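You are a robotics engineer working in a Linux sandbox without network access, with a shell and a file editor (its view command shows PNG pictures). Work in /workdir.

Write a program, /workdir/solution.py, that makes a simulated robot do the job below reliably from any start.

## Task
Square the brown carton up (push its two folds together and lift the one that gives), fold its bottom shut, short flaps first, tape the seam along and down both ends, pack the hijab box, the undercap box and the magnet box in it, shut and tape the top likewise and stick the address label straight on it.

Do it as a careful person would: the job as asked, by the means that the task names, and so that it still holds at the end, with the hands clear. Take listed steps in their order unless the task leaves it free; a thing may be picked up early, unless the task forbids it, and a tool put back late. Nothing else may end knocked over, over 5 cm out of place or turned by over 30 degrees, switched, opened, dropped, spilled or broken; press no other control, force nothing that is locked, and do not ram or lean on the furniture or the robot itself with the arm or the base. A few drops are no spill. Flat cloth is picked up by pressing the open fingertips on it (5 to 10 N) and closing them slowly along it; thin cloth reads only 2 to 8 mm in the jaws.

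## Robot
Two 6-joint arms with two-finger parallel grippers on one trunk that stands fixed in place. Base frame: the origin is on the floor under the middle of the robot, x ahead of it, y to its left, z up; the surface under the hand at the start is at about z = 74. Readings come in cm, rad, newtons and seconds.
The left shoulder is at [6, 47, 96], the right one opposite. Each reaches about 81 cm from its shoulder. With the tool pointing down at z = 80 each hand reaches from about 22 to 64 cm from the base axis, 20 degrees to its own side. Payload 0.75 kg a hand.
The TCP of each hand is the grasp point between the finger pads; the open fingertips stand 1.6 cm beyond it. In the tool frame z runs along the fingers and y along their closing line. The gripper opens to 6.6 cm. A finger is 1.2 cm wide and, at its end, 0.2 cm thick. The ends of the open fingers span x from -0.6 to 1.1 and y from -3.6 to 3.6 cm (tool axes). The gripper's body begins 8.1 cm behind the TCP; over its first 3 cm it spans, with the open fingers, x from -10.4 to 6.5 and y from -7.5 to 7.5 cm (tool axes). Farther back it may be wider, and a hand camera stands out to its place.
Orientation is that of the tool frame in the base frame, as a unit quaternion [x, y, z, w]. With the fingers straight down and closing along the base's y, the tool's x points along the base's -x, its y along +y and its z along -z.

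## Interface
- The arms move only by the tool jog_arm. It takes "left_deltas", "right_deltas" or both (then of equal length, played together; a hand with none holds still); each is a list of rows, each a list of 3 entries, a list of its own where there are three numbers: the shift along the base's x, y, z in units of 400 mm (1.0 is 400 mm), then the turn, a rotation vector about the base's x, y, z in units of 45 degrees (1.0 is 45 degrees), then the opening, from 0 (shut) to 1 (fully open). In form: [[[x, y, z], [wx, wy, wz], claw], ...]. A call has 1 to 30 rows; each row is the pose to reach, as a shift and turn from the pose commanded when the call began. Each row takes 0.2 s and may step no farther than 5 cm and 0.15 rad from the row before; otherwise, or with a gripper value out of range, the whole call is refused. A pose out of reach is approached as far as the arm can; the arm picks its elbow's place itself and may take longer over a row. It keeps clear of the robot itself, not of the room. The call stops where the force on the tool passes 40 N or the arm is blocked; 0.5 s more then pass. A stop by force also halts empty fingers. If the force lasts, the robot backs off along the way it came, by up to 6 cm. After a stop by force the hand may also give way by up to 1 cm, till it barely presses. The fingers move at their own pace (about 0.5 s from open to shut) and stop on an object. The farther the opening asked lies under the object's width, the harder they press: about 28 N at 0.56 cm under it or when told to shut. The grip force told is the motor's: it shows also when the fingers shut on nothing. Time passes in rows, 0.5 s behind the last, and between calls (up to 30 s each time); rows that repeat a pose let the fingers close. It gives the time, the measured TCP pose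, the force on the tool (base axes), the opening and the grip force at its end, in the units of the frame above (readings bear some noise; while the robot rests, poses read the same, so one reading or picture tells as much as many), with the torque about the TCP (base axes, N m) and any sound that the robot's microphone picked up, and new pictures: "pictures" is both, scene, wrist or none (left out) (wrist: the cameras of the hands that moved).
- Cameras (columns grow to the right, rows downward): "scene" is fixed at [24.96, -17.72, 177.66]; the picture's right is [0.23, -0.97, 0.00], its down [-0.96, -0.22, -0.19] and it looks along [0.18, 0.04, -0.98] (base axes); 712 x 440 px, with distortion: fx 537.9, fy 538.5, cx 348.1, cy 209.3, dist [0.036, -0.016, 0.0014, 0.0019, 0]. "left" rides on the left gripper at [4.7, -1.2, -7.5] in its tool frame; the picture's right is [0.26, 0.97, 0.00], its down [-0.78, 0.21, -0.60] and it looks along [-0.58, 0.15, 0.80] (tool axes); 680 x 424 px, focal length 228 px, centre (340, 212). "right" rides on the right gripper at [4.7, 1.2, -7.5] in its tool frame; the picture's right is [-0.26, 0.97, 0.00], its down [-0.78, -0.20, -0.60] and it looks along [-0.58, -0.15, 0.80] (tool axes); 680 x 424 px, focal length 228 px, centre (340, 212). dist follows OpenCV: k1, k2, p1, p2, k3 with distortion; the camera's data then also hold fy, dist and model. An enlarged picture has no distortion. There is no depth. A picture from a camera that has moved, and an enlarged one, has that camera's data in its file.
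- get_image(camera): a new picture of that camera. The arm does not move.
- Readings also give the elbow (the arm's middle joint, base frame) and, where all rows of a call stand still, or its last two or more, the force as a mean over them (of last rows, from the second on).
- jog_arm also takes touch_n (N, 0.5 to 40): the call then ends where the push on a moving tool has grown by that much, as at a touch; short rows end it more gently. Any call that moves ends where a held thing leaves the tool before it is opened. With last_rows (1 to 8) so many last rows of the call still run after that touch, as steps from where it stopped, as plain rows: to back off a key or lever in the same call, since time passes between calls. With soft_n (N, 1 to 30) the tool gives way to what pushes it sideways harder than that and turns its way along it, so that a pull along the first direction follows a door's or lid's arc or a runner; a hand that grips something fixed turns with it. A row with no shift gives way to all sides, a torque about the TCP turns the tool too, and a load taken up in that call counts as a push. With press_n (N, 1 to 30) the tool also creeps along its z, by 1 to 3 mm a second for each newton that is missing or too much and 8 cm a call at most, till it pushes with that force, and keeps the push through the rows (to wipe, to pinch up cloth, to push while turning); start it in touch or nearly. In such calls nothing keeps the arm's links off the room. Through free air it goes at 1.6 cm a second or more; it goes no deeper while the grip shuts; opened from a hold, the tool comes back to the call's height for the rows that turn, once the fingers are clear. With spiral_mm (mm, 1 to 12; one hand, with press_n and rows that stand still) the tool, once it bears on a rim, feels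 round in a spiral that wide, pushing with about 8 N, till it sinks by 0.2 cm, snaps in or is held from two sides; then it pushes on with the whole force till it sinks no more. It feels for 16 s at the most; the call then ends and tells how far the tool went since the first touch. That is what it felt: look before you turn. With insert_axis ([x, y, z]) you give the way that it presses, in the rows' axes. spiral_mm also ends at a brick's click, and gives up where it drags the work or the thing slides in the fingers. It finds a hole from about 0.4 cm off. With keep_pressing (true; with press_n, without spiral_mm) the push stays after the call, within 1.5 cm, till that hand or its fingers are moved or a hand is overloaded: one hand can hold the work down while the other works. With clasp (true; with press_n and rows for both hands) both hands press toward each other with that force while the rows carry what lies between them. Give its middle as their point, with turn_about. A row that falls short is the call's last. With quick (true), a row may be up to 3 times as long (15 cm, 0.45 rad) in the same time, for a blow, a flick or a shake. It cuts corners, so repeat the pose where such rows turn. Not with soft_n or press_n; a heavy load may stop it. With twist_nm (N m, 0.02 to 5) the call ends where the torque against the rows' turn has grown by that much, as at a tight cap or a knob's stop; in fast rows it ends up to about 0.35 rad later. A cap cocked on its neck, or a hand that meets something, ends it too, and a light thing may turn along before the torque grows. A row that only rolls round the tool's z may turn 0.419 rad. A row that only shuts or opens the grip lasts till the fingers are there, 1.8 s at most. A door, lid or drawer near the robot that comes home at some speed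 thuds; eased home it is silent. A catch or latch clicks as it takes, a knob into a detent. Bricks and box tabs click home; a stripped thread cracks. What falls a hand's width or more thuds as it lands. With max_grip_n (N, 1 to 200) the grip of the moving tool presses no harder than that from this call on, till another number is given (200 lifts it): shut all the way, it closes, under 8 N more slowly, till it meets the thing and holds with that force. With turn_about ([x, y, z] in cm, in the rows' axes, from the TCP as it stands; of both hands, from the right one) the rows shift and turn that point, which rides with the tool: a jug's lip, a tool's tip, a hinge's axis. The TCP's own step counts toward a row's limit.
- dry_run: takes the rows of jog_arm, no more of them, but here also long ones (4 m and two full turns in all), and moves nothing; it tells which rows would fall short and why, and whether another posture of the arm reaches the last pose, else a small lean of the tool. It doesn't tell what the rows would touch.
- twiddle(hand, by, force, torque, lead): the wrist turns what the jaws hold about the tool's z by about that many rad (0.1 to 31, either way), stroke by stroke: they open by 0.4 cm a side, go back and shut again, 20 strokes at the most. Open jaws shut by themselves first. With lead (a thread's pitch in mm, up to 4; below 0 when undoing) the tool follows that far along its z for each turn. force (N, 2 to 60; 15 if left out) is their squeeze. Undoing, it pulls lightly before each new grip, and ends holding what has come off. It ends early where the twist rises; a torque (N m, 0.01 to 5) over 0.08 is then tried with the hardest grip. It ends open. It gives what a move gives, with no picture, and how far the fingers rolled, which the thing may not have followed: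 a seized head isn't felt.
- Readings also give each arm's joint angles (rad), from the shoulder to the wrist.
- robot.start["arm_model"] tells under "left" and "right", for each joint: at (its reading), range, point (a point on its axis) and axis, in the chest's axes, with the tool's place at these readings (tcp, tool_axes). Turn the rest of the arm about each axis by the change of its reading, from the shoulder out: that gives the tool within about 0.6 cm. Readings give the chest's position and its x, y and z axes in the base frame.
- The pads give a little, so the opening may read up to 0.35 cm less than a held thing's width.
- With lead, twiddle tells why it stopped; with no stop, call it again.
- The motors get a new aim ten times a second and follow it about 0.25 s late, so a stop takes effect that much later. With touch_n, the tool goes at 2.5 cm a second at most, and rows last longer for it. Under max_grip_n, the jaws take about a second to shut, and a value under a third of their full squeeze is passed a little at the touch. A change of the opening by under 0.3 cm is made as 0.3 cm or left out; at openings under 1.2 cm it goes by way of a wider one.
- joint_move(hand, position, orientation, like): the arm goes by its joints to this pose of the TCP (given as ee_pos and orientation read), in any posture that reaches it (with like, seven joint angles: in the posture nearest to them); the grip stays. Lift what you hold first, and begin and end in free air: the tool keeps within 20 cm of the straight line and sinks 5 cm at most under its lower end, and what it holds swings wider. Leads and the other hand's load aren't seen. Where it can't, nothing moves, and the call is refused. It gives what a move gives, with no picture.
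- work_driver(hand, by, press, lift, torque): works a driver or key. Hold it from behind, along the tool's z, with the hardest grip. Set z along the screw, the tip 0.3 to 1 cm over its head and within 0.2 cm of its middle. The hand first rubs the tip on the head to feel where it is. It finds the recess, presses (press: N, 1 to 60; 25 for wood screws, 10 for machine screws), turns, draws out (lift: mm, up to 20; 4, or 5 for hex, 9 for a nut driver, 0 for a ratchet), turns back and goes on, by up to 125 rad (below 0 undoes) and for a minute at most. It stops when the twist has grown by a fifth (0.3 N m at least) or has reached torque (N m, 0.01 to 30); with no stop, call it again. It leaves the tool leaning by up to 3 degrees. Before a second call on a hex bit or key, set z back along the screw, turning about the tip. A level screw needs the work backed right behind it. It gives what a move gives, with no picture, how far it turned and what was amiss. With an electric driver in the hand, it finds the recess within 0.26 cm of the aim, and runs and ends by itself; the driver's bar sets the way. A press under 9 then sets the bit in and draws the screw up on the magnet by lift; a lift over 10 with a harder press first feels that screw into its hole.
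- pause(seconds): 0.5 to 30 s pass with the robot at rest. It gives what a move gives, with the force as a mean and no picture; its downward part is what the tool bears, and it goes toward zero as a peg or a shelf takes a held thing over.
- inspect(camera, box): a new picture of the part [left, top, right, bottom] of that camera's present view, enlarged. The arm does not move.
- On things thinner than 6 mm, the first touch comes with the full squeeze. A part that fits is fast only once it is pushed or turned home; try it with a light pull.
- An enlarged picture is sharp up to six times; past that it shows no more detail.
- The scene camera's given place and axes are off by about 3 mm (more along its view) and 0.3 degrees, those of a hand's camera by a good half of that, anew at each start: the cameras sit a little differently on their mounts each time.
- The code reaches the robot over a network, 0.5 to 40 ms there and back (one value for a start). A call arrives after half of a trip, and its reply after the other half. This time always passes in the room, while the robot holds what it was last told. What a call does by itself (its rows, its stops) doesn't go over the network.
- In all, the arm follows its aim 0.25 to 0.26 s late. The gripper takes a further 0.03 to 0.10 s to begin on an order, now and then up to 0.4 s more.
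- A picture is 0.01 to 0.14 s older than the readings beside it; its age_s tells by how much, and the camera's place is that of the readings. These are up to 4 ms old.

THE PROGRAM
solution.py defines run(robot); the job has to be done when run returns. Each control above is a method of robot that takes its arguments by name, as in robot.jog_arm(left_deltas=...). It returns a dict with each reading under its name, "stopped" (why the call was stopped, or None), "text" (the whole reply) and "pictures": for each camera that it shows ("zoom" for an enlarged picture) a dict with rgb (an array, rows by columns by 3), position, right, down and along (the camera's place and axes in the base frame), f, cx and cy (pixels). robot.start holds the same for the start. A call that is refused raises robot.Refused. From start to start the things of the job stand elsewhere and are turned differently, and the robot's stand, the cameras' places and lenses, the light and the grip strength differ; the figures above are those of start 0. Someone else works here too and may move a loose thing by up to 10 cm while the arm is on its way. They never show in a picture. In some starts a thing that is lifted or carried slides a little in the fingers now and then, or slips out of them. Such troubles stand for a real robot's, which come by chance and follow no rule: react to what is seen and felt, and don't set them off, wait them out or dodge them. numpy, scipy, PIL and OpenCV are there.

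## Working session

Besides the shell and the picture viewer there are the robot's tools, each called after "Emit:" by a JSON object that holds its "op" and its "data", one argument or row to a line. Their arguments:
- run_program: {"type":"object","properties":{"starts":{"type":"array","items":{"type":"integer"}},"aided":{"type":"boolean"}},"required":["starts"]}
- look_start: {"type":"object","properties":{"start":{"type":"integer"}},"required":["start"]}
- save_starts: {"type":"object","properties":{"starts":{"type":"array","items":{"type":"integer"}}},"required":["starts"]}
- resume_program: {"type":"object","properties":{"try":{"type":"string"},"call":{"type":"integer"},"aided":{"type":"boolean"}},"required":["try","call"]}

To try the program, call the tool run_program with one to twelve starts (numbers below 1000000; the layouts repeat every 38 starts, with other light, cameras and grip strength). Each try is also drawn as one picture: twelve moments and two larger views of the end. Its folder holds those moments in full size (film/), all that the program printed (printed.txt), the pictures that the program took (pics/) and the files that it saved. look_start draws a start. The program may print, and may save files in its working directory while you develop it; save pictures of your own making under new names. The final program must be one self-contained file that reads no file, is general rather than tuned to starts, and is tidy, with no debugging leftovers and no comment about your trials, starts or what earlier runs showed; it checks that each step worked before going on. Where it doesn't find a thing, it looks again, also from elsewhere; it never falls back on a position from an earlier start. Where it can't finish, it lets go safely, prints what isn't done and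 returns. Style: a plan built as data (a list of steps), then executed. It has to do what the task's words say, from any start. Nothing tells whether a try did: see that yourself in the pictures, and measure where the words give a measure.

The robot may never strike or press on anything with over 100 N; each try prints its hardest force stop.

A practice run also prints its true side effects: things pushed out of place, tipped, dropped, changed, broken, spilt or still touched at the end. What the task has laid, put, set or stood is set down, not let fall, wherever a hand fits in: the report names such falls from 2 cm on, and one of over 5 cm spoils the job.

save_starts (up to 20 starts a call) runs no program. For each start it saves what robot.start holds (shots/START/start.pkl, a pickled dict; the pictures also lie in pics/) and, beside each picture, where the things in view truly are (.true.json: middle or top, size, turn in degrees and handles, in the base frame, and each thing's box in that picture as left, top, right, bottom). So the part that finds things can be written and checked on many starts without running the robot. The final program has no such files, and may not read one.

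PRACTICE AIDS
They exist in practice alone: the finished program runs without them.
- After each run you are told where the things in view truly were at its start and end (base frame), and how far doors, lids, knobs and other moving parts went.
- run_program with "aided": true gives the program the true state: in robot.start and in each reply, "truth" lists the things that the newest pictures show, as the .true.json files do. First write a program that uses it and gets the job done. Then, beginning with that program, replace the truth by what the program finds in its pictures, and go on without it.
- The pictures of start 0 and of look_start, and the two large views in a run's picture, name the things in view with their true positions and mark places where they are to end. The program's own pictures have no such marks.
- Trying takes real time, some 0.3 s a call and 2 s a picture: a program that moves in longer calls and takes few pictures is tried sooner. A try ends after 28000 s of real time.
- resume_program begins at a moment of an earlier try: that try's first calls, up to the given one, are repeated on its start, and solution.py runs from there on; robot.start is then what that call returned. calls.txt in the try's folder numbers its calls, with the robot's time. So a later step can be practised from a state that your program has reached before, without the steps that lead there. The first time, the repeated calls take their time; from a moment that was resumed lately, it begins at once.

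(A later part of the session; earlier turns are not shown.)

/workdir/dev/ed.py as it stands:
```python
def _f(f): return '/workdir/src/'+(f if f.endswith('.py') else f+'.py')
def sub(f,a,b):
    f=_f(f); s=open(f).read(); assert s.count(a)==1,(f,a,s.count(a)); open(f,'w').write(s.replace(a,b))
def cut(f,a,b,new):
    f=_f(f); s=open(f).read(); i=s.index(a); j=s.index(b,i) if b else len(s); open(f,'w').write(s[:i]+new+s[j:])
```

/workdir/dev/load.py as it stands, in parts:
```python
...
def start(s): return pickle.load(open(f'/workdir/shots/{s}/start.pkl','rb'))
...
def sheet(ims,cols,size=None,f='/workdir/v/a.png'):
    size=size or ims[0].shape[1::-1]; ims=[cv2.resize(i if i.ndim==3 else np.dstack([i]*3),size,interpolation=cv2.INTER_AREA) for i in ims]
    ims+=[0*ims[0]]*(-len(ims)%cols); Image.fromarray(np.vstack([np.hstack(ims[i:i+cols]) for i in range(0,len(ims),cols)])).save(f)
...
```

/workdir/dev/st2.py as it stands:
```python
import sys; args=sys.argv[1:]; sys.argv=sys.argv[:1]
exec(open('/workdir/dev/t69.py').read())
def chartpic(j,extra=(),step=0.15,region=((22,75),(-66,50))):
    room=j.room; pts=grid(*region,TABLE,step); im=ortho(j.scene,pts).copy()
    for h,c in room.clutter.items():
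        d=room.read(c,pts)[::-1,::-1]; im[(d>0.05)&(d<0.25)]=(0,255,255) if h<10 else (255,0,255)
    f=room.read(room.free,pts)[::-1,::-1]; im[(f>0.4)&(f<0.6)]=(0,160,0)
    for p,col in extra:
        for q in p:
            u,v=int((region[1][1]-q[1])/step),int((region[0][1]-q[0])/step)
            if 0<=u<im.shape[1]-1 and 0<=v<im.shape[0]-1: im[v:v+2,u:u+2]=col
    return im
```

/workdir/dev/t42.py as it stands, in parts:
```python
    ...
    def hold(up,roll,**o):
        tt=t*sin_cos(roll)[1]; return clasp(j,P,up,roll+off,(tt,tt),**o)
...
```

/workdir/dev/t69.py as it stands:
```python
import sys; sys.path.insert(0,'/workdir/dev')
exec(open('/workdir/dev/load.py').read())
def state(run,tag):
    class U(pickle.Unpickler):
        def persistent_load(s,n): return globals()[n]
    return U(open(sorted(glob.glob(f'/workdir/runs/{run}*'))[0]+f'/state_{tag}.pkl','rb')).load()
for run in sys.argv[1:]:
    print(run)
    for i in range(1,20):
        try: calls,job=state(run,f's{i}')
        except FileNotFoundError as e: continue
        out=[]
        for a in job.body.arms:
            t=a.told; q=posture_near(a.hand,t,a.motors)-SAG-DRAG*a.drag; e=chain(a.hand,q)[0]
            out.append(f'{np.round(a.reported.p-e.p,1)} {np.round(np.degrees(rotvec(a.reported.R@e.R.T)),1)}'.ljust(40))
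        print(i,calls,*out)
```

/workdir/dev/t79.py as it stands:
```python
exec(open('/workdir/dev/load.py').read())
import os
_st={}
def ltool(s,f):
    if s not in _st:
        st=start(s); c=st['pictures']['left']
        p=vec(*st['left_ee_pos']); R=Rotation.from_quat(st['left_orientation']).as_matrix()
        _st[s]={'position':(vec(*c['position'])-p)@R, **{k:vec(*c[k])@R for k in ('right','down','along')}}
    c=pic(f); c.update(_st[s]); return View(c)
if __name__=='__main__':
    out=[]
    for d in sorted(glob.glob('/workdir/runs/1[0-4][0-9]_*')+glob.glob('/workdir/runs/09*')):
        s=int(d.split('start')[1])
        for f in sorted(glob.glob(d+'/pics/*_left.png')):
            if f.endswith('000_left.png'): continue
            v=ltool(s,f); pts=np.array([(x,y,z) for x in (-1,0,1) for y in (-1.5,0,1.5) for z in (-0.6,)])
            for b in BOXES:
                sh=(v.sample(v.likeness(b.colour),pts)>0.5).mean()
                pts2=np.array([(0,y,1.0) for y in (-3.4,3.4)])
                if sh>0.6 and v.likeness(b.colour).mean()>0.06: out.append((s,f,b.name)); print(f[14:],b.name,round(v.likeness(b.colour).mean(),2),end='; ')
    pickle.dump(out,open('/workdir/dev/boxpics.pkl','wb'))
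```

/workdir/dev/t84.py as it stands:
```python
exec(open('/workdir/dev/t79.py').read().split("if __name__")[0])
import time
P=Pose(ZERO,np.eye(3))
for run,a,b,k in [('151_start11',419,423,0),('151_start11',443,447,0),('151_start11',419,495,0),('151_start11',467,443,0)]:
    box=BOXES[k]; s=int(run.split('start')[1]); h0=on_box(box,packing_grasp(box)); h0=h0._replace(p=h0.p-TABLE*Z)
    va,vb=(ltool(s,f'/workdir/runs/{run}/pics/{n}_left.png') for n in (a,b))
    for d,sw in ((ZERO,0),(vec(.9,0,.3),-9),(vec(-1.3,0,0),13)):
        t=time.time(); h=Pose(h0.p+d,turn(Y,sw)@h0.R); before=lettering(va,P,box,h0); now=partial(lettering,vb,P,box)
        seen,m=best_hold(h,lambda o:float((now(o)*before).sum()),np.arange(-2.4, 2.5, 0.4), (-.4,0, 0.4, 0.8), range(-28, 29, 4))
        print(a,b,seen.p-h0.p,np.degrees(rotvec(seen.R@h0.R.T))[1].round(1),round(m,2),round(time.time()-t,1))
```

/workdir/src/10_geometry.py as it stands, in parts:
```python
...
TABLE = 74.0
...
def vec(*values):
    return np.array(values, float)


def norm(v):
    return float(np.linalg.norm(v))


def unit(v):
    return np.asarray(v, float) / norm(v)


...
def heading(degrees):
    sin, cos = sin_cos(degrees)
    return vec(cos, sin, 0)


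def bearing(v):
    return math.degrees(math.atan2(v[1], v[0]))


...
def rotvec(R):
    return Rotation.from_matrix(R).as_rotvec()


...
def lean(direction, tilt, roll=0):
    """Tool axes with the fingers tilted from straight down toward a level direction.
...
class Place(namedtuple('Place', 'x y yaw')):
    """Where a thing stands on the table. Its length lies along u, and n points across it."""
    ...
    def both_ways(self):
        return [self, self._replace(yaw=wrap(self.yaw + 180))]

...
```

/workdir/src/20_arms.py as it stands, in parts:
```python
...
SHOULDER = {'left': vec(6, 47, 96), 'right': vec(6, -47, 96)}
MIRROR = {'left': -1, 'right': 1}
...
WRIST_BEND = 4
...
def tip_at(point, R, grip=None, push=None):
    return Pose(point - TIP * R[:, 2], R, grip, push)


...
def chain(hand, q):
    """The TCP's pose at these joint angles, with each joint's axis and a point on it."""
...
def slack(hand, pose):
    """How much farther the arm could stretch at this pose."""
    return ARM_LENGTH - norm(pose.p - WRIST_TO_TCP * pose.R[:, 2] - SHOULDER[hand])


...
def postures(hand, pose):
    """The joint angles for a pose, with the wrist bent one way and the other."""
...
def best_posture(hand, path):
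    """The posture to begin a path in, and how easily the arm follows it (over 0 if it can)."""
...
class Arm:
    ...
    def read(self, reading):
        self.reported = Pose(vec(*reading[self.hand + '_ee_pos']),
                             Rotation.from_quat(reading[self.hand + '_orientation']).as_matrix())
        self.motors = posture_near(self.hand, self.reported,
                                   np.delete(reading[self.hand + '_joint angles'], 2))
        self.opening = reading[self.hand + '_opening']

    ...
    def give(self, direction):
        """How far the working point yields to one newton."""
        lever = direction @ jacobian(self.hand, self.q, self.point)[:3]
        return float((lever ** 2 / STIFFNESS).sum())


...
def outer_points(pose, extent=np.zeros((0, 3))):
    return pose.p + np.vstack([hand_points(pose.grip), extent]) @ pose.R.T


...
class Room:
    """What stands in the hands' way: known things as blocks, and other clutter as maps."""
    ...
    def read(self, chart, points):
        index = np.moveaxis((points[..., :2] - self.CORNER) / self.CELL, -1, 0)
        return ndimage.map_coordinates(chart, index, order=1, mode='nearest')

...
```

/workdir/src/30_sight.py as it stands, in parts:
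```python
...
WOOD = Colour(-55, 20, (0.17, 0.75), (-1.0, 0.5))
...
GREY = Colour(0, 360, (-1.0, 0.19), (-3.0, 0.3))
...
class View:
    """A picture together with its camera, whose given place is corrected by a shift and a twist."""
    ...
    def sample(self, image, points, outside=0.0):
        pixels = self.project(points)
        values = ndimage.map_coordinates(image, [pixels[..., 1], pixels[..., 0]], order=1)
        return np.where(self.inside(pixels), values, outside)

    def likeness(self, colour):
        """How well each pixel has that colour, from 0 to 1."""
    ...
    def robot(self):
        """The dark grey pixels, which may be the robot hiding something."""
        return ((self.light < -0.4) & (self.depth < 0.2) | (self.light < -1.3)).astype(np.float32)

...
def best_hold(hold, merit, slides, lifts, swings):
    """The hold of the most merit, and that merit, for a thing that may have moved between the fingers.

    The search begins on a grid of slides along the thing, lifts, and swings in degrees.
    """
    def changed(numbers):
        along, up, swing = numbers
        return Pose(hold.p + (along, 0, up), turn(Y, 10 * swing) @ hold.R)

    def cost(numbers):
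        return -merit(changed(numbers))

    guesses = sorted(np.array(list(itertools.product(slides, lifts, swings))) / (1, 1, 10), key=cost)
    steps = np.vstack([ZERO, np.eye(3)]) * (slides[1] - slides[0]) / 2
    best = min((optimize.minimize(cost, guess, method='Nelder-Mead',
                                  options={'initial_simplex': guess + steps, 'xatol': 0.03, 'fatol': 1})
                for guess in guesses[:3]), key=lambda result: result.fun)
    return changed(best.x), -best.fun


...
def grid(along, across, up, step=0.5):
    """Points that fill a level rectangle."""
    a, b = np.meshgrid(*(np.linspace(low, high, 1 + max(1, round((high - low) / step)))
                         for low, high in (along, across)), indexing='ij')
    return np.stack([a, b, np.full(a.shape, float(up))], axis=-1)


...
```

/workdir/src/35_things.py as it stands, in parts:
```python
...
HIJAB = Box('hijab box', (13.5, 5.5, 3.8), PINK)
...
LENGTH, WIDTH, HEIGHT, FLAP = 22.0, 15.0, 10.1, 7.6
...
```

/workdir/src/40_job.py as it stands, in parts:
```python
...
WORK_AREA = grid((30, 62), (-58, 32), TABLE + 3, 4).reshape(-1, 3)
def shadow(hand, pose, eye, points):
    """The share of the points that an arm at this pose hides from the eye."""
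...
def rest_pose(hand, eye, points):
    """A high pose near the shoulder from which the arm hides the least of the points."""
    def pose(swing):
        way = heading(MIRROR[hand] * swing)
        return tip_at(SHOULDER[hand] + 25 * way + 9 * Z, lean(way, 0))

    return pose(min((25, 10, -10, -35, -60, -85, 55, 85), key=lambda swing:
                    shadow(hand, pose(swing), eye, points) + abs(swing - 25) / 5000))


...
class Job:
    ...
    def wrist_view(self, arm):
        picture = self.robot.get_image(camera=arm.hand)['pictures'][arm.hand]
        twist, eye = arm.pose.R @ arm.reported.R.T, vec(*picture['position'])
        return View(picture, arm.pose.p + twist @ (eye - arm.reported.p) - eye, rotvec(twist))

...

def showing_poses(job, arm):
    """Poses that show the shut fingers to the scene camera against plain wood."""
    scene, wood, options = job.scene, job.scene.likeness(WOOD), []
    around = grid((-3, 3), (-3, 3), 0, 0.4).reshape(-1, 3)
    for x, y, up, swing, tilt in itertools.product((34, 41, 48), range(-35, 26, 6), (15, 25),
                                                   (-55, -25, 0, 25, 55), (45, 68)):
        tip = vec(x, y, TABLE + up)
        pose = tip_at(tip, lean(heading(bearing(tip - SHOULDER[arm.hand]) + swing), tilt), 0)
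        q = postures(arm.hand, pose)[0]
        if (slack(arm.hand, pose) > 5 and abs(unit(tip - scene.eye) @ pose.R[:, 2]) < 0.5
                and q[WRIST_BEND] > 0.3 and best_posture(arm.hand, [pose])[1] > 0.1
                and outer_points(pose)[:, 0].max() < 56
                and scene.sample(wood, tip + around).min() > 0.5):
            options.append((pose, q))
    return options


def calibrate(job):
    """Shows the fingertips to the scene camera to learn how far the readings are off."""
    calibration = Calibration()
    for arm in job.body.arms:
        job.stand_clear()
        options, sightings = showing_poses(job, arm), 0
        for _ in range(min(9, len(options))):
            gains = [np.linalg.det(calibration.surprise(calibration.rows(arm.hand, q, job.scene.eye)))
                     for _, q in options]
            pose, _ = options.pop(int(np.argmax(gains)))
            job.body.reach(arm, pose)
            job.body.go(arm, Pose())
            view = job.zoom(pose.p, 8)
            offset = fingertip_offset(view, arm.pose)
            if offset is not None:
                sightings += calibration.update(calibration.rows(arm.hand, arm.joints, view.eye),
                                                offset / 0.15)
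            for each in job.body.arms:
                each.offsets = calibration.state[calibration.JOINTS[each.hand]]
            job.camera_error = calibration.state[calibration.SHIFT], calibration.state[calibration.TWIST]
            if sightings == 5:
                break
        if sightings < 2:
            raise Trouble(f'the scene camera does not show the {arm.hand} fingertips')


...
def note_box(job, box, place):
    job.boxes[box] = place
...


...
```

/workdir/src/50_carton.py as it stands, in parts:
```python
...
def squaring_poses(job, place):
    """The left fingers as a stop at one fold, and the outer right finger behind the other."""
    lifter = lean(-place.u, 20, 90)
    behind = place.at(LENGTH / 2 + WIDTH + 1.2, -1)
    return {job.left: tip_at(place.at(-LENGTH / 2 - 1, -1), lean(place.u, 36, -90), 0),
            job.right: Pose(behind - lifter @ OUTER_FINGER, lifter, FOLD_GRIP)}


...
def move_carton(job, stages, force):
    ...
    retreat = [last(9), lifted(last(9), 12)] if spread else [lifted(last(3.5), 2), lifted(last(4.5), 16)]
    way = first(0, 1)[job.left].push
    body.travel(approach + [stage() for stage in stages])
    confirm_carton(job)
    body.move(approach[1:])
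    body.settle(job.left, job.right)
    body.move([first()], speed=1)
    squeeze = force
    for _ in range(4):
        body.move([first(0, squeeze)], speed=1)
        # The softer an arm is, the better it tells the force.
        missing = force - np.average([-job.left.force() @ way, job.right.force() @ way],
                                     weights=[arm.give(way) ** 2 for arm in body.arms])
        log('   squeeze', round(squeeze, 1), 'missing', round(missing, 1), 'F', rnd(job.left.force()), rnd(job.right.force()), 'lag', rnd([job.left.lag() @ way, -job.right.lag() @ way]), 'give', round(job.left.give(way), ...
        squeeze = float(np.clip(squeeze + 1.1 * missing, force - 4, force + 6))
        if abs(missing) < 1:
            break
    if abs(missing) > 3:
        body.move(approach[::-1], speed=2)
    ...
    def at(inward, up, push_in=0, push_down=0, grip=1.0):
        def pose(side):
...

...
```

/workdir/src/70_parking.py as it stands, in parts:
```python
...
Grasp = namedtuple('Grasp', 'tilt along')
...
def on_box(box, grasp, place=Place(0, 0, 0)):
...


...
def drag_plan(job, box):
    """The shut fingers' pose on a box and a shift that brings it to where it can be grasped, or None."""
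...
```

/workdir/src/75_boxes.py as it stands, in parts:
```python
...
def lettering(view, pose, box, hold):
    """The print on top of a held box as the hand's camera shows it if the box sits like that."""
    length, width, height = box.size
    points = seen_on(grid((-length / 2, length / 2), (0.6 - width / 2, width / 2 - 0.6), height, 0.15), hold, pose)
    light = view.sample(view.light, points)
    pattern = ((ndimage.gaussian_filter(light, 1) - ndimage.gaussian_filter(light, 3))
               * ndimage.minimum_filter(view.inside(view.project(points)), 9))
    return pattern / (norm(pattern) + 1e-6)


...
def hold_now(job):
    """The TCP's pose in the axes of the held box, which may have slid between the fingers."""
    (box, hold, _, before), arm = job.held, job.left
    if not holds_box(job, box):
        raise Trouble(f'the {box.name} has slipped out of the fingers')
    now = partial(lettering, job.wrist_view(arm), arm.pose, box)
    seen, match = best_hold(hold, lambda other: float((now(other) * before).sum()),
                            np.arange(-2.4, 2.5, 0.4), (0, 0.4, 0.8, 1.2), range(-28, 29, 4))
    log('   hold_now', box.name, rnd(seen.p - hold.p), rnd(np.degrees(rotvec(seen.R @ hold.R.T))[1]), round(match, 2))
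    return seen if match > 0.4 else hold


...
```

```bash
cd /workdir/dev; python - <<'E'
from ed import *
sub('75_boxes','''ndimage.gaussian_filter(light, 1) - ndimage.gaussian_filter(light, 3))''','''ndimage.gaussian_filter(light, (1.5, 1)) - ndimage.gaussian_filter(light, (6, 1)))''')
sub('30_sight','guesses[:3]','guesses[:5]')
E
cd ..; sed -i 's/(vec(-1.3,0,0),13))/(vec(-1.3,0,0),13),(vec(.2,0,-.6),-22))/' dev/t84.py; python dev/t84.py; cat runs/151_start12/log.txt | cut -c1-170 | sed -n 1,45p; sed -n 215,300p src/50_carton.py
```

```text
419 423 [ 0.03  0.   -0.01] 0.9 0.88 1.3
419 423 [-0.19  0.    0.24] 3.5 0.88 1.3
419 423 [-0.01  0.    0.04] 1.4 0.88 1.3
419 423 [-0.13  0.    0.17] 2.7 0.88 1.2
443 447 [0.11 0.   1.98] 37.5 0.83 1.4
443 447 [0.14 0.   2.24] 40.5 0.83 1.3
443 447 [0.26 0.   1.51] 34.8 0.83 1.3
443 447 [-0.32  0.    2.27] 33.3 0.83 1.3
419 495 [0.15 0.   1.07] 28.4 0.84 1.3
419 495 [-0.02  0.    1.32] 29.0 0.85 0.9
419 495 [0.32 0.   1.41] 36.6 0.85 0.9
419 495 [-0.02  0.    1.32] 29.1 0.85 1.3
467 443 [-0.03  0.    0.14] -0.5 0.97 1.1
467 443 [-0.01  0.    0.12] -0.6 0.97 1.1
467 443 [-0.02  0.    0.12] -0.7 0.97 1.1
467 443 [-0.02  0.    0.13] -0.5 0.97 1.1
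== saved s0 call 0 t=0
>> 0 find the things call 0 t=0 10:43:01
   fit_flat_carton [43.0, -14.9, -113.6] TRUE [42.6, -14.0, -113.0] 12.5s
== saved s1 call 60 t=99
>> 1 move the boxes out of the way call 60 t=99 10:44:23
   look_closely magnet box [55.4, 5.5, 81.8] exp [55.6, 5.7, 91.1] TRUE ([55.3, 6.1, 75.3], -96.0, 0) 2.1s
   look_closely undercap box [36.8, 24.1, -93.9] exp [37.0, 23.9, -93.9] TRUE ([36.9, 24.4, 75.7], -94.0, 0) 1.1s
   hold_now slid [-0.2, 0.0, 1.0] [0.0, 3.6, 0.0] open 4.85 0.7s
   look_closely hijab box [35.6, 9.4, -155.1] exp [35.9, 8.8, -156.9] TRUE ([35.5, 9.5, 75.9], 24.0, 0) 1.6s
   hold_now slid [-0.2, 0.0, 0.4] [0.0, 1.6, 0.0] open 5.38 0.8s
   look_closely magnet box [45.6, 2.3, -96.0] exp [46.1, 1.8, -92.2] TRUE ([45.8, 2.7, 75.3], -95.0, 0) 1.8s
XX call 118 Trouble('the fingers do not get round the magnet box') take_box:2416 < make_room:2501
   look_closely hijab box [38.7, 23.7, 90.1] exp [38.5, 23.6, 90.1] TRUE ([38.5, 24.2, 75.9], -90.0, 0) 1.2s
   hold_now slid [3.4, 0.0, -1.6] [0.0, 32.9, 0.0] open 5.38 0.6s
   look_closely undercap box [30.8, 25.4, 91.8] exp [30.7, 24.8, 91.1] TRUE ([30.6, 25.4, 75.7], -88.0, 0) 2.1s
   hold_now slid [0.1, 0.0, 0.7] [0.0, 3.1, 0.0] open 4.85 0.7s
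   look_closely magnet box [45.7, 2.3, -95.5] exp [46.1, 1.8, -92.2] TRUE ([45.8, 2.7, 75.3], -95.0, 0) 1.2s
   hold_now slid [-0.2, 0.0, 0.8] [0.0, 2.4, 0.0] open 4.37 0.5s
   look_closely undercap box [30.6, 25.4, 89.6] exp [30.5, 24.8, 91.3] TRUE ([30.4, 25.5, 75.7], 90.0, 0) 0.7s
   hold_now slid [-0.0, 0.0, 0.4] [0.0, 1.2, 0.0] open 4.85 0.5s
   look_closely hijab box [35.3, 15.3, -164.9] exp [35.6, 14.7, -164.1] TRUE ([35.3, 15.3, 75.9], 15.0, 0) 1.0s
   hold_now slid [-0.1, 0.0, 0.4] [0.0, 1.9, 0.0] open 5.38 0.5s
== saved s2 call 217 t=405
>> 2 square the carton up call 217 t=405 10:51:47
   fit_flat_carton [43.0, -14.9, -113.6] TRUE [42.6, -14.0, -113.0] 3.0s
   fit_flat_carton [43.0, -14.9, -112.9] TRUE [42.6, -14.0, -113.0] 0.7s
   fit_flat_carton [39.6, -8.7, -89.1] TRUE [39.2, -7.9, -90.0] 7.6s
   fit_flat_carton [39.4, -8.8, -88.7] TRUE [39.2, -7.9, -90.0] 0.3s
   fit_lying_carton None TRUE [39.5, -5.7, -91.0] {'lw': 2, 'lbf': 0, 'ltf': 0, 'fbf': 0, 'bw': 178, 'ftf': 0, 'bbf': 0, 'btf': 0} (74.2, 0) 4.3s
   fit_flat_carton [39.9, -6.6, -91.0] TRUE [39.5, -5.7, -91.0] 9.9s
   fit_flat_carton [40.0, -6.6, -90.4] TRUE [39.5, -5.7, -91.0] 1.8s
   fit_lying_carton None TRUE [33.9, -1.8, -92.0] {'lw': 2, 'lbf': 0, 'bw': 178, 'ltf': 0, 'fbf': 0, 'bbf': 0, 'ftf': 0, 'btf': 0} (77.1, 15) 5.7s
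   fit_flat_carton [40.4, -3.8, -94.1] TRUE [40.1, -3.0, -94.0] 5.0s
   fit_flat_carton [40.2, -4.0, -93.8] TRUE [40.1, -3.0, -94.0] 0.3s
   fit_flat_carton [39.8, -7.7, -88.3] TRUE [39.5, -6.9, -89.0] 5.1s
   fit_flat_carton [39.9, -7.7, -88.6] TRUE [39.5, -6.9, -89.0] 0.8s
   fit_lying_carton None TRUE [39.7, -4.6, -90.0] {'lw': 2, 'lbf': 0, 'ltf': 0, 'bw': 178, 'fbf': 0, 'ftf': 0, 'bbf': 0, 'btf': 0} (74.2, 0) 4.2s
   fit_flat_carton [40.1, -5.4, -89.3] TRUE [39.7, -4.6, -90.0] 8.4s
   fit_flat_carton [40.1, -5.9, -89.9] TRUE [39.7, -4.6, -90.0] 0.5s
   fit_flat_carton [39.7, -7.8, -88.7] TRUE [39.3, -7.1, -89.0] 10.4s
   fit_flat_carton [39.5, -7.8, -88.4] TRUE [39.3, -7.1, -89.0] 0.4s
   fit_lying_carton None TRUE [39.5, -5.2, -90.0] {'lw': 2, 'lbf': 0, 'ltf': 0, 'bw': 178, 'fbf': 0, 'ftf': 0, 'bbf': 0, 'btf': 0} (74.2, 0) 4.2s
   fit_flat_carton [39.8, -6.1, -89.5] TRUE [39.5, -5.2, -90.0] 9.2s
   fit_flat_carton [39.9, -6.0, -89.6] TRUE [39.5, -5.2, -90.0] 0.7s
   fit_flat_carton [40.0, -7.7, -89.2] TRUE [39.6, -6.9, -90.0] 8.2s
            aim = aimed_off(aim, goal, job.carton)
    if not job.carton.near(goal, 2.5, 7):
        raise Trouble('the flat carton does not slide into place')


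def on_arc(hinge, u, angle, radius=WIDTH):
    sin, cos = sin_cos(angle)
    return hinge + radius * (cos * u + sin * Z)


def raise_fold(job, finger_height):
    """Pushes the two folds together and lifts the right one until the carton is square.

    Gives the hinge that the fold turns about, or None if the carton stayed flat.
    """
    body, left, right, u = job.body, job.left, job.right, job.carton.u
    down = squaring_poses(job, job.carton)
    body.travel([lifted(down, 7), down])
    body.move([lifted(down, 1.5)])
    body.settle(left, right)
    seen = fit_flat_carton(job.look(), job.carton, 2, 5)
    if not seen or not seen.near(job.carton, 0.7, 2.5):
        body.move([lifted(down, 8)])
        return None
    right.point = OUTER_FINGER
    body.move([lifted(down, 0.9)], speed=0.6)
    body.touch_down(body.arms, 1.75, 0.25)
    body.move([{left: Pose(left.pose.p - 0.3 * Z), right: Pose(right.pose.p + finger_height * Z)}],
              speed=0.7)
    for _ in range(3):
        body.shift(right, -0.65 * u)
        body.level(right)
    body.shift(right, -1.8 * u, speed=0.7)
    hinge = right.place() - WIDTH * u - 0.52 * Z

    def arc(angle, inward, ahead=0.5):
        return right.at(on_arc(hinge, u, angle, WIDTH - inward) - ahead * u, down[right].R)

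    body.go(right, arc(14, 1.8, 0), arc(14, 0, 4), speed=0.6)
    body.go(right, arc(25, 2.8), arc(40, 2.2), arc(55, 1.6), speed=1.2)
    seen = fit_lying_carton(job.zoom(job.carton.at(4, 0, 6), 22), job.carton, 2, range(2, 80, 4))
    if seen and seen[1] > 30:
        body.go(right, arc(65, 1.4), arc(75, 1.3), arc(86, 1.3), speed=1.2)
        return hinge
    body.go(right, arc(40, 1), arc(20, 0), arc(10, -1), arc(10, -3), speed=1.2)
    body.move([lifted(down, 8)], speed=2)
    right.empty()
    return None


def bend_past_square(job, hinge):
    """Rolls the right hand out of the fold onto the top wall, and leans the carton over with it."""
    body, left, right, place = job.body, job.left, job.right, job.carton
    fold, stop, u = right.place(), left.goal.p, place.u
    angle = math.degrees(math.acos((fold - hinge) @ u / WIDTH))
    body.go(right, right.at(fold, turn(place.n, 6) @ lean(place.n, 0), push=-4 * u - 6 * Z), spin=0.06)
    right.point = INNER_FINGER
    hinge = fold - FOLD_GRIP * OPENING * u + 0.3 * Z - on_arc(ZERO, u, angle)

    def on_top(angle, down, ahead=0.0):
        return right.at(on_arc(hinge, u, angle), turn(place.n, -10) @ lean(place.n, 18),
                        push=-ahead * u - down * Z)

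    body.go(right, on_top(angle, 12, 4), spin=0.06)
    body.go(left, Pose(stop - 2 * u + Z), Pose(stop - 14 * u + 14 * Z))
    body.go(right, on_top(92, 12, 4), on_top(102, 11, 2.5), on_top(112, 9.5, 1), on_top(123, 8),
            on_top(135, 7), speed=1.2)
    body.wait(30)
    body.go(right, on_top(122, 5), on_top(110, 3), on_top(98, 2), on_top(92, 0), speed=1.2)
    body.shift(right, 6 * Z, speed=2)
    right.empty()


def square_up(job):
    for finger_height in (0.88, 0.8, 0.96, 0.88, 0.72, 1.04):
        slide_flat_carton(job)
        hinge = raise_fold(job, finger_height)
        if hinge is not None:
            break
    else:
        raise Trouble('the flat carton does not open')
    bend_past_square(job, hinge)
    note_carton(job, job.carton, WIDTH + 0.5)
    if abs(find_lying_carton(job) - 90) > 13:
        raise Trouble('the carton does not stay square')
```

```bash
cd /workdir/dev; python - <<'E'
from ed import *
sub('75_boxes','''ndimage.gaussian_filter(light, (1.5, 1)) - ndimage.gaussian_filter(light, (6, 1)))''','''ndimage.gaussian_filter(light, 1.2) - ndimage.gaussian_filter(light, 4))''')
sub('75_boxes','''    now = partial(lettering, job.wrist_view(arm), arm.pose, box)
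    seen, match = best_hold(hold, lambda other: float((now(other) * before).sum()),
                            np.arange(-2.4, 2.5, 0.4), (0, 0.4, 0.8, 1.2), range(-28, 29, 4))
''','''    view = job.wrist_view(arm)

    def merit(other):
        change = norm(other.p - hold.p) + 6 * norm(rotvec(other.R @ hold.R.T))
        return float((lettering(view, arm.pose, box, other) * before).sum()) - 0.03 * change

    seen, match = best_hold(hold, merit, np.arange(-2.4, 2.5, 0.4), (0, 0.3, 0.6, 0.9), range(-28, 29, 4))
''')
E
cd ..; python - <<'E'
import re
s=open('/workdir/dev/t84.py').read()
s=s.replace("lambda o:float((now(o)*before).sum())","lambda o:float((now(o)*before).sum())-0.03*(norm(o.p-h.p)+6*norm(rotvec(o.R@h.R.T)))").replace("(-.4,0, 0.4, 0.8)","(-.3,0,.3,.6)")
open('/workdir/dev/t84.py','w').write(s)
E
python dev/t84.py; ls runs/151_start12/pics | grep png | sed -n 20,60p | tr '\n' ' '; sed -n 112,119p runs/151_start12/calls.txt | cut -c1-250
```

```text
419 423 [-0.01  0.   -0.  ] 0.4 0.84 1.4
419 423 [ 0.06  0.   -0.03] 0.6 0.78 1.5
419 423 [-0.07  0.    0.04] 0.8 0.76 1.4
419 423 [ 0.1   0.   -0.07] 0.2 0.75 1.4
443 447 [ 0.03  0.   -0.  ] -0.1 0.74 1.0
443 447 [ 0.06  0.   -0.02] -0.4 0.69 0.9
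443 447 [-0.2   0.    0.13] 0.3 0.66 1.0
443 447 [-0.01  0.    0.03] -0.1 0.65 1.1
419 495 [ 0.13  0.   -0.29] -0.4 0.64 1.3
419 495 [ 0.16  0.   -0.3 ] -1.0 0.59 1.2
419 495 [-0.04  0.    0.31] 13.2 0.59 1.3
419 495 [ 0.14  0.   -0.31] -0.8 0.57 1.4
467 443 [-0.03  0.    0.13] -0.6 0.96 1.5
467 443 [-0.03  0.    0.12] -0.8 0.92 1.4
467 443 [-0.08  0.    0.15] -0.6 0.89 1.4
467 443 [-0.06  0.    0.14] -0.7 0.88 1.4
072_scene.png 074_scene.png 075_scene.png 077_scene.png 078_scene.png 083_left.png 089_scene.png 091_scene.png 092_scene.png 097_left.png 1009_zoom.png 1013_scene.png 1016_scene.png 1021_scene.png 1025_scene.png 1042_zoom.png 1046_scene.png 1049_scene.png 1054_scene.png 1058_scene.png 105_left.png 1072_zoom.png 1076_scene.png 1079_scene.png 1084_scene.png 1088_scene.png 1106_zoom.png 115_left.png 124_left.png 135_left.png 144_scene.png 145_scene.png 146_scene.png 151_left.png 160_left.png 171_left.png 180_left.png 189_left.png 197_left.png 204_scene.png 205_scene.png 112 202.4 s jog_arm
113 203.1 s jog_arm
114 203.1 s get_image
115 204.5 s jog_arm
116 205.2 s jog_arm
117 206.3 s jog_arm
118 207.5 s jog_arm
119 208.8 s jog_arm
```

```bash
cd /workdir; cat dev/mont.py | head -20; ls runs/151_start15/pics | grep png | tr '\n' ' '; grep -v "^==" runs/151_start16/log.txt | head -12 | cut -c1-150;  grep -v "^==" runs/151_start13/log.txt | sed -n 3,16p | cut -c1-150
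```

```text
#!/usr/bin/env python3
"""mont.py RUN [cols] [scale] [pattern|a:b ...] -> v/a.png"""
import sys,glob,os
from PIL import Image, ImageDraw
run=sys.argv[1]
ds=sorted(glob.glob('/workdir/runs/*'))
d=ds[-1] if run=='last' else [x for x in ds if os.path.basename(x).startswith(run)][0]
cols=int(sys.argv[2]) if len(sys.argv)>2 else 3
sc=float(sys.argv[3]) if len(sys.argv)>3 else 1
fs=[f for f in sorted(glob.glob(d+'/pics/*.png')) if not os.path.basename(f).startswith('000')]
if len(sys.argv)>4:
    o=[]
    for a in sys.argv[4:]:
        if ':' in a: o+=fs[slice(*[int(x) if x else None for x in a.split(':')])]
        elif a.lstrip('-').isdigit(): o.append(fs[int(a)])
        else: o+=sorted(glob.glob(d+'/'+a))
    fs=o
w,h=int(712*sc),int(443*sc)
W=Image.new('RGB',(w*cols,h*((len(fs)+cols-1)//cols)))
for i,f in enumerate(fs):
000_left.png 000_right.png 000_scene.png 007_scene.png 013_zoom.png 016_zoom.png 022_zoom.png 028_zoom.png 034_zoom.png 041_zoom.png 047_zoom.png 050_zoom.png 054_zoom.png 059_scene.png 065_zoom.png 071_zoom.png 077_zoom.png 084_zoom.png 087_zoom.png 091_zoom.png >> 0 find the things call 0 t=0 10:42:50
   fit_flat_carton [44.6, -25.4, -89.6] TRUE [44.2, -25.1, -90.0] 7.4s
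>> 1 move the boxes out of the way call 63 t=95 10:44:04
   look_closely hijab box None exp [41.8, -7.9, -171.5] TRUE ([51.3, -6.0, 75.9], 8.0, 0) 2.2s
   look_closely hijab box [50.8, -5.9, -172.5] exp [51.4, -6.3, -173.8] TRUE ([51.3, -6.0, 75.9], 8.0, 0) 1.7s
   look_closely hijab box [50.4, -5.9, -172.6] exp [51.4, -6.3, -174.1] TRUE ([51.3, -6.0, 75.9], 8.0, 0) 1.8s
   look_closely hijab box [50.7, -5.9, -172.2] exp [51.4, -6.4, -174.2] TRUE ([51.3, -6.0, 75.9], 8.0, 0) 1.7s
   look_closely hijab box [50.6, -6.0, -171.7] exp [51.4, -6.5, -173.2] TRUE ([51.3, -6.0, 75.9], 8.0, 0) 1.6s
   look_closely hijab box [50.6, -6.0, -172.2] exp [51.4, -6.5, -173.2] TRUE ([51.3, -6.0, 75.9], 8.0, 0) 1.7s
   look_closely hijab box [50.4, -6.0, -171.5] exp [51.4, -6.5, -173.2] TRUE ([51.3, -6.0, 75.9], 8.0, 0) 1.7s
XX call 142 Trouble('a box is out of reach') make_room:2504
   look_closely hijab box [50.8, -6.0, -172.1] exp [51.4, -6.4, -174.1] TRUE ([51.3, -6.0, 75.9], 8.0, 0) 1.8s
>> 1 move the boxes out of the way call 56 t=87 10:44:39
   look_closely hijab box [45.5, 9.1, 180.1] exp [45.9, 9.0, 179.6] TRUE ([45.4, 9.2, 75.9], 178.0, 0) 1.1s
   hold_now slid [-0.3, 0.0, 0.2] [0.0, 0.6, 0.0] open 5.38 0.7s
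   look_closely undercap box [38.1, 19.2, 181.1] exp [38.8, 19.3, 181.8] TRUE ([38.2, 19.3, 75.7], -1.0, 0) 1.0s
   hold_now slid [0.1, 0.0, 0.4] [0.0, 2.5, 0.0] open 4.84 0.6s
   look_closely magnet box [32.9, 6.4, 97.6] exp [33.4, 6.3, 97.6] TRUE ([32.9, 6.3, 75.3], 95.0, 0) 1.2s
   hold_now slid [-1.3, 0.0, 0.4] [0.0, -40.4, 0.0] open 4.37 0.6s
   !! call 109 stopped in row 5 (left hand): the force on the tool passed its limit at 40 N (the readings are from after the stop); the commanded pose
XX call 109 Trouble('the arm stopped (stopped in row 5 (left hand): the force on the tool passed its limit at 40 N (the readings are from after the st
   hold_now slid [-0.1, 0.0, 0.1] [0.0, -1.1, 0.0] open 4.37 0.8s
   look_closely undercap box [48.4, 12.8, 14.5] exp [48.9, 13.0, 12.7] TRUE ([48.3, 13.0, 75.7], -167.0, 0) 1.5s
   hold_now slid [-0.2, 0.0, 0.4] [0.0, 1.0, 0.0] open 4.84 0.8s
   look_closely magnet box [32.7, 6.2, 97.6] exp [33.2, 6.2, 95.7] TRUE ([32.7, 6.2, 75.3], 95.0, 0) 2.1s
   hold_now slid [-0.1, 0.0, 0.2] [0.0, 1.9, 0.0] open 4.37 0.8s
```

```bash
cd /workdir; python dev/mont.py 151_start15 4 0.55 pics/007_scene.png 'pics/0[1-5]*_zoom.png' pics/065_zoom.png pics/071_zoom.png
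```

```text
/workdir/runs/151_start15 12
```

View /workdir/v/a.png

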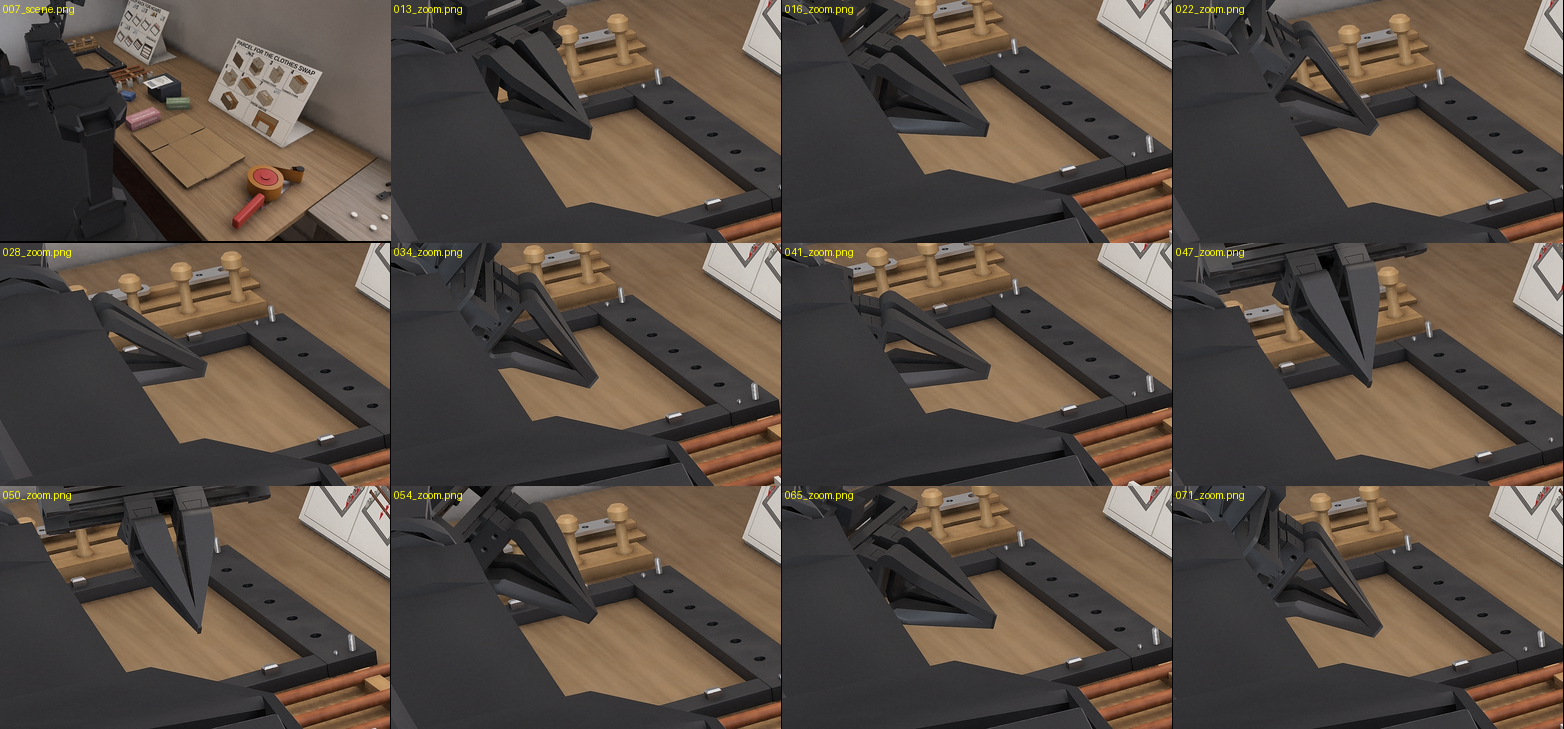

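```bash
cd /workdir; cat > dev/t85.py <<'E'
exec(open('/workdir/dev/st2.py').read())
import collections
for s in range(38):
    e=start(s)['pictures']['scene']; 
    if abs(e['along'][2])<0.9: print(s,e['position'],e['along'],e['f'])
def options(scene,hand,ups,xs,r):
    wood=scene.likeness(WOOD); out=[]; room=Room()
    around=grid((-r,r),(-r,r),0,0.4).reshape(-1,3)@scene.axes
    for x,y,up in itertools.product(xs,range(-47,26,6),ups):
        tip=vec(x,y,TABLE+up)
        if scene.sample(wood,tip+around).min()<0.5: continue
        n=0
        for swing,tilt in itertools.product((-55,-25,0,25,55),(25,45,68)):
            pose=tip_at(tip,lean(heading(bearing(tip-SHOULDER[hand])+swing),tilt),0); q=postures(hand,pose)[0]
            n+=(slack(hand,pose)>5 and abs(unit(tip-scene.eye)@pose.R[:,2])<0.5 and q[WRIST_BEND]>0.3 and best_posture(hand,[pose])[1]>0.1 and outer_points(pose)[:,0].max()<56 and outer_points(pose)[:,2].min()>TABLE+min(up-.5,10))
        if n: out.append((x,y,up,n))
    return out
v=View(pic('/workdir/runs/151_start15/pics/007_scene.png'))
for hand in('left','right'): print(hand,options(v,hand,(4,7,11,15,25),(29,34,41,48),3))
sheet([v.rgb,(v.likeness(WOOD)*255).astype(np.uint8)],2)
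E
python dev/t85.py
```

```text
6 [  9.85 -83.71 185.13] [ 0.28  0.52 -0.81] 609.3
12 [ 25.95  92.53 160.66] [ 0.11 -0.77 -0.63] 609.3
15 [ -8.09 -96.38 150.92] [ 0.51  0.67 -0.54] 609.3
left [(29, -17, 11, np.int64(3)), (41, -11, 4, np.int64(2))]
right [(29, -47, 25, np.int64(4)), (29, -41, 25, np.int64(2)), (34, -47, 4, np.int64(1)), (34, -47, 7, np.int64(1)), (34, -47, 11, np.int64(1)), (34, -47, 15, np.int64(3)), (34, -47, 25, np.int64(4)), (34, -41, 15, np.int64(2)), (34, -41, 25, np.int64(2)), (34, -35, 15, np.int64(2)), (34, -35, 25, np.int64(2)), (34, -29, 15, np.int64(1)), (34, -23, 15, np.int64(1)), (41, -47, 4, np.int64(1)), (41, -47, 7, np.int64(1)), (41, -47, 11, np.int64(1)), (41, -47, 15, np.int64(3)), (41, -47, 25, np.int64(4)), (41, -41, 4, np.int64(1)), (41, -41, 7, np.int64(1)), (41, -41, 11, np.int64(1)), (41, -41, 15, np.int64(2)), (41, -41, 25, np.int64(3)), (41, -35, 7, np.int64(1)), (41, -35, 11, np.int64(1)), (41, -35, 15, np.int64(2)), (41, -29, 15, np.int64(1)), (41, -23, 15, np.int64(1)), (48, -41, 4, np.int64(1)), (48, -41, 7, np.int64(1)), (48, -41, 11, np.int64(1)), (48, -41, 15, np.int64(2)), (48, -35, 4, np.int64(1)), (48, -35, 7, np.int64(1)), (48, -35, 11, np.int64(1)), (48, -35, 15, np.int64(2)), (48, -29, 15, np.int64(2)), (48, -23, 15, np.int64(1))]
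```

View /workdir/v/a.png

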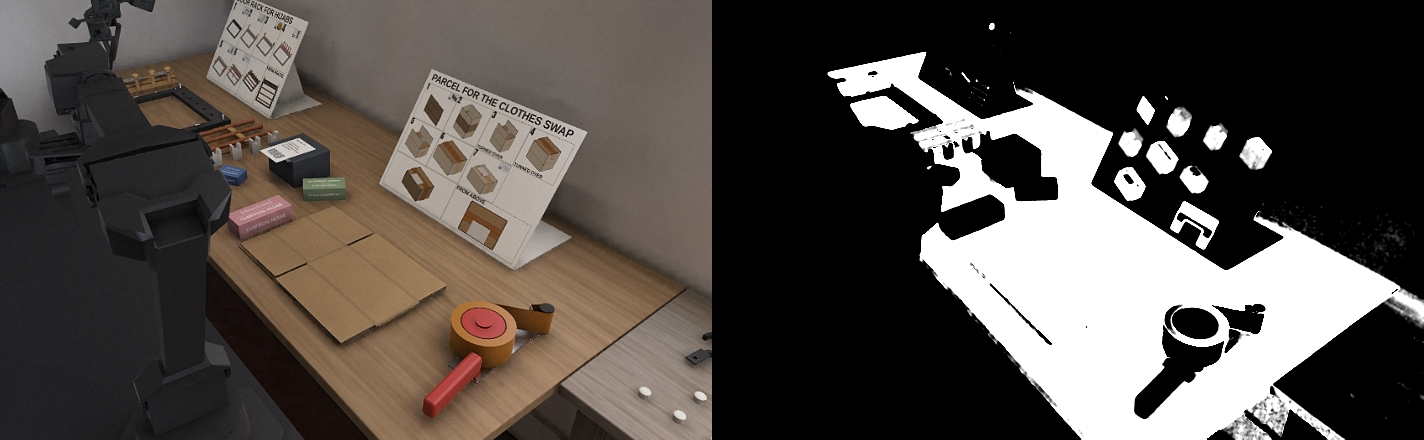

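```bash
cd /workdir; cat > dev/t85.py <<'E'
exec(open('/workdir/dev/st2.py').read())
def options(scene,hand,ups,xs,r):
    plain=1-np.maximum(scene.robot(),scene.likeness(GREY)); out=[]; room=Room()
    around=grid((-r,r),(-r,r),0,0.4).reshape(-1,3)@scene.axes
    for x,y,up in itertools.product(xs,range(-35,26,6),ups):
        tip=vec(x,y,TABLE+up)
        if (scene.sample(plain,tip+around)>0.5).mean()<0.97: continue
        n=0
        for swing,tilt in itertools.product((-55,-25,0,25,55),(45,68)):
            pose=tip_at(tip,lean(heading(bearing(tip-SHOULDER[hand])+swing),tilt),0); q=postures(hand,pose)[0]
            n+=(slack(hand,pose)>5 and abs(unit(tip-scene.eye)@pose.R[:,2])<0.5 and q[WRIST_BEND]>0.3 and best_posture(hand,[pose])[1]>0.1 and outer_points(pose)[:,0].max()<56 and outer_points(pose)[:,2].min()>TABLE+10)
        if n: out.append((x,y,up,int(n)))
    return out
v=View(pic('/workdir/runs/151_start15/pics/007_scene.png'))
for hand in('left',): print(hand,options(v,hand,(11,15,20,25,32),(29,34,41,48),2.5))
for sw in (25,10,-10,-35,-60,-85,55,85):
  for out,up in ((25,9),(40,0),(50,-4)):
    way=heading(-sw*1); p=tip_at(SHOULDER['right']+out*way+up*Z,lean(way,0)); print(sw,out,round(shadow('right',p,v.eye,WORK_AREA),2),np.round(chain('right',postures('right',p)[0])[2][2]),end=' | ')
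  print()
sheet([v.rgb,((1-np.maximum(v.robot(),v.likeness(GREY)))*255).astype(np.uint8)],2,(534,330))
E
python dev/t85.py; grep -n "^MIRROR\|^FOLDED\|^RAISED\|^SHOULDER" src/*.py
```

```text
left [(29, -17, 11, 3), (29, -17, 15, 5), (29, -11, 11, 3), (34, -17, 11, 1), (34, -17, 15, 3), (34, -17, 20, 1), (34, -11, 11, 2), (34, -11, 15, 7), (34, -11, 20, 4), (41, -17, 15, 2), (41, -11, 11, 3), (41, -11, 15, 5), (41, -5, 11, 3), (41, -5, 15, 5), (41, 1, 11, 3), (48, -5, 11, 3)]
25 25 0.43 [  1. -45. 126.] | 25 40 0.46 [ 16. -52. 125.] | 25 50 0.28 [ 25. -56. 119.] | 
10 25 0.32 [  1. -46. 126.] | 10 40 0.38 [ 17. -49. 125.] | 10 50 0.29 [ 26. -51. 119.] | 
-10 25 0.28 [  1. -48. 126.] | -10 40 0.34 [ 17. -45. 125.] | -10 50 0.3 [ 26. -43. 119.] | 
-35 25 0.26 [  2. -50. 126.] | -35 40 0.32 [ 15. -41. 125.] | -35 50 0.33 [ 23. -35. 119.] | 
-60 25 0.15 [  4. -51. 126.] | -60 40 0.18 [ 11. -38. 125.] | -60 50 0.18 [ 16. -29. 119.] | 
-85 25 0.14 [  6. -52. 126.] | -85 40 0.04 [  7. -36. 125.] | -85 50 0.01 [  8. -27. 119.] | 
55 25 0.82 [  3. -43. 126.] | 55 40 0.73 [ 12. -56. 125.] | 55 50 0.44 [ 18. -64. 119.] | 
85 25 0.84 [  6. -42. 126.] | 85 40 0.61 [  7. -58. 125.] | 85 50 0.2 [  8. -67. 119.] | 
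src/20_arms.py:7:SHOULDER = {'left': vec(6, 47, 96), 'right': vec(6, -47, 96)}
src/20_arms.py:8:MIRROR = {'left': -1, 'right': 1}
src/20_arms.py:14:FOLDED = vec(0.1, -0.35, 2.0)
src/20_arms.py:15:RAISED = vec(-0.35, 1.3)
```

View /workdir/v/a.png

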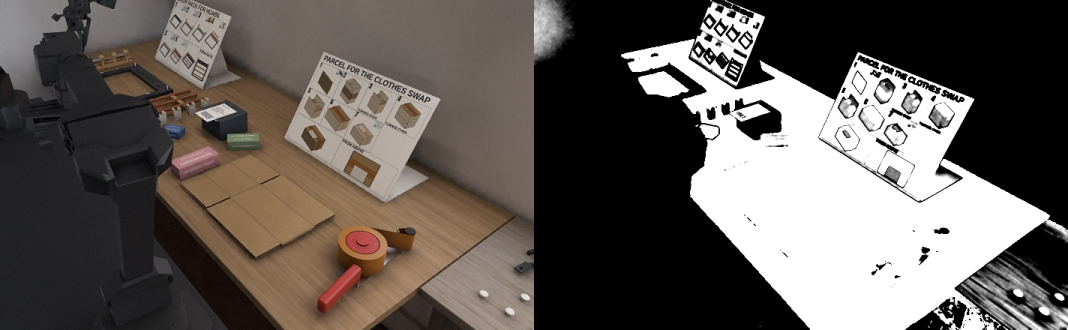

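```bash
cd /workdir/dev; python - <<'E'
from ed import *
sub('40_job','''    def pose(swing):
        way = heading(MIRROR[hand] * swing)
        return tip_at(SHOULDER[hand] + 25 * way + 9 * Z, lean(way, 0))

    return pose(min((25, 10, -10, -35, -60, -85, 55, 85), key=lambda swing:
                    shadow(hand, pose(swing), eye, points) + abs(swing - 25) / 5000))
''','''    def pose(swing, out):
        way = heading(MIRROR[hand] * swing)
        return tip_at(SHOULDER[hand] + out * way + 9 * Z, lean(way, 0))

    options = [(swing, 25) for swing in (25, 10, -10, -35, -60, -85, 55, 85)] + [(-84, 42)]
    return pose(*min(options, key=lambda option: shadow(hand, pose(*option), eye, points)
                     + abs(option[0] - 25) / 5000 + option[1] / 500))
''')
cut('40_job','def showing_poses(','def calibrate(','''def showing_poses(job, arm):
    """Poses that show the shut fingers to the scene camera against something that is not grey."""
    scene, options = job.scene, []
    grey = np.maximum(scene.robot(), scene.likeness(GREY))
    around = grid((-2.8, 2.8), (-2.8, 2.8), 0, 0.4).reshape(-1, 3) @ scene.axes
    tips = [vec(x, y, TABLE + up) for x in (34, 41, 48) for y in range(-35, 26, 6) for up in (11, 16, 25)]
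    tips = [tip for tip in tips if scene.sample(grey, tip + around, outside=1.0).mean() < 0.02]
    for tip, swing, tilt in itertools.product(tips, (-55, -25, 0, 25, 55), (45, 68)):
        pose = tip_at(tip, lean(heading(bearing(tip - SHOULDER[arm.hand]) + swing), tilt), 0)
        q, points = postures(arm.hand, pose)[0], outer_points(pose)
        if (slack(arm.hand, pose) > 5 and abs(unit(tip - scene.eye) @ pose.R[:, 2]) < 0.5
                and q[WRIST_BEND] > 0.3 and best_posture(arm.hand, [pose])[1] > 0.1
                and points[:, 0].max() < 56 and points[:, 2].min() > TABLE + 10.5):
            options.append((pose, q))
    return options


''')
sub('50_carton','''LENGTH / 2 + WIDTH + 1.2, -1)''','''LENGTH / 2 + WIDTH + 1.8, -1)''')
sub('50_carton','''place.at(-LENGTH / 2 - 1, -1)''','''place.at(-LENGTH / 2 - 1.7, -1)''')
sub('50_carton','''    for _ in range(3):
        body.shift(right, -0.65 * u)
''','''    for _ in range(4):
        body.shift(right, -0.81 * u)
''')
E
cd ..; cat > dev/t86.py <<'E'
exec(open('/workdir/dev/st2.py').read())
_,j=state('151_start16','s1'); note_box(j,HIJAB,Place(51.4,-6.3,-173.8))
pose,shift=drag_plan(j,HIJAB); print(pose.p,pose.R[:,2],pose.R[:,0],shift,slack('left',pose),best_posture('left',[pose]))
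j.left.q=best_posture('left',[pose])[0]; print(j.left.give(Z))
for h in('left','right'):
  print(h,[(t,round(slack(h,on_box(HIJAB,Grasp(t,a),w)),1)) for w in j.boxes[HIJAB].both_ways() for t,a in((0,0),(28,-4.5))])
E
python dev/t86.py; python dev/mont.py 151_start16 3 0.6 'film/0[3-8]*'; ls runs/151_start16/film | tr '\n' ' '
```

```text
[50.37 -5.71 78.87] [ 0.65 -0.37 -0.67] [-0.58  0.33 -0.74] [-9.42  3.35  0.  ] 5.262678775148714 (array([ 0.96,  1.03,  1.04, -0.87,  0.44,  1.13]), np.float64(0.11433001813383632))
0.2999692775017886
left [(0, -9.4), (28, -18.1), (0, -9.4), (28, -2.7)]
right [(0, -0.4), (28, -12.1), (0, -0.4), (28, 10.2)]
/workdir/runs/151_start16 6
00_0s.png 01_410s.png 02_550s.png 03_602s.png 04_654s.png 05_690s.png 06_727s.png 07_763s.png 08_781s.png 09_800s.png 10_834s.png 11_839s.png 
```

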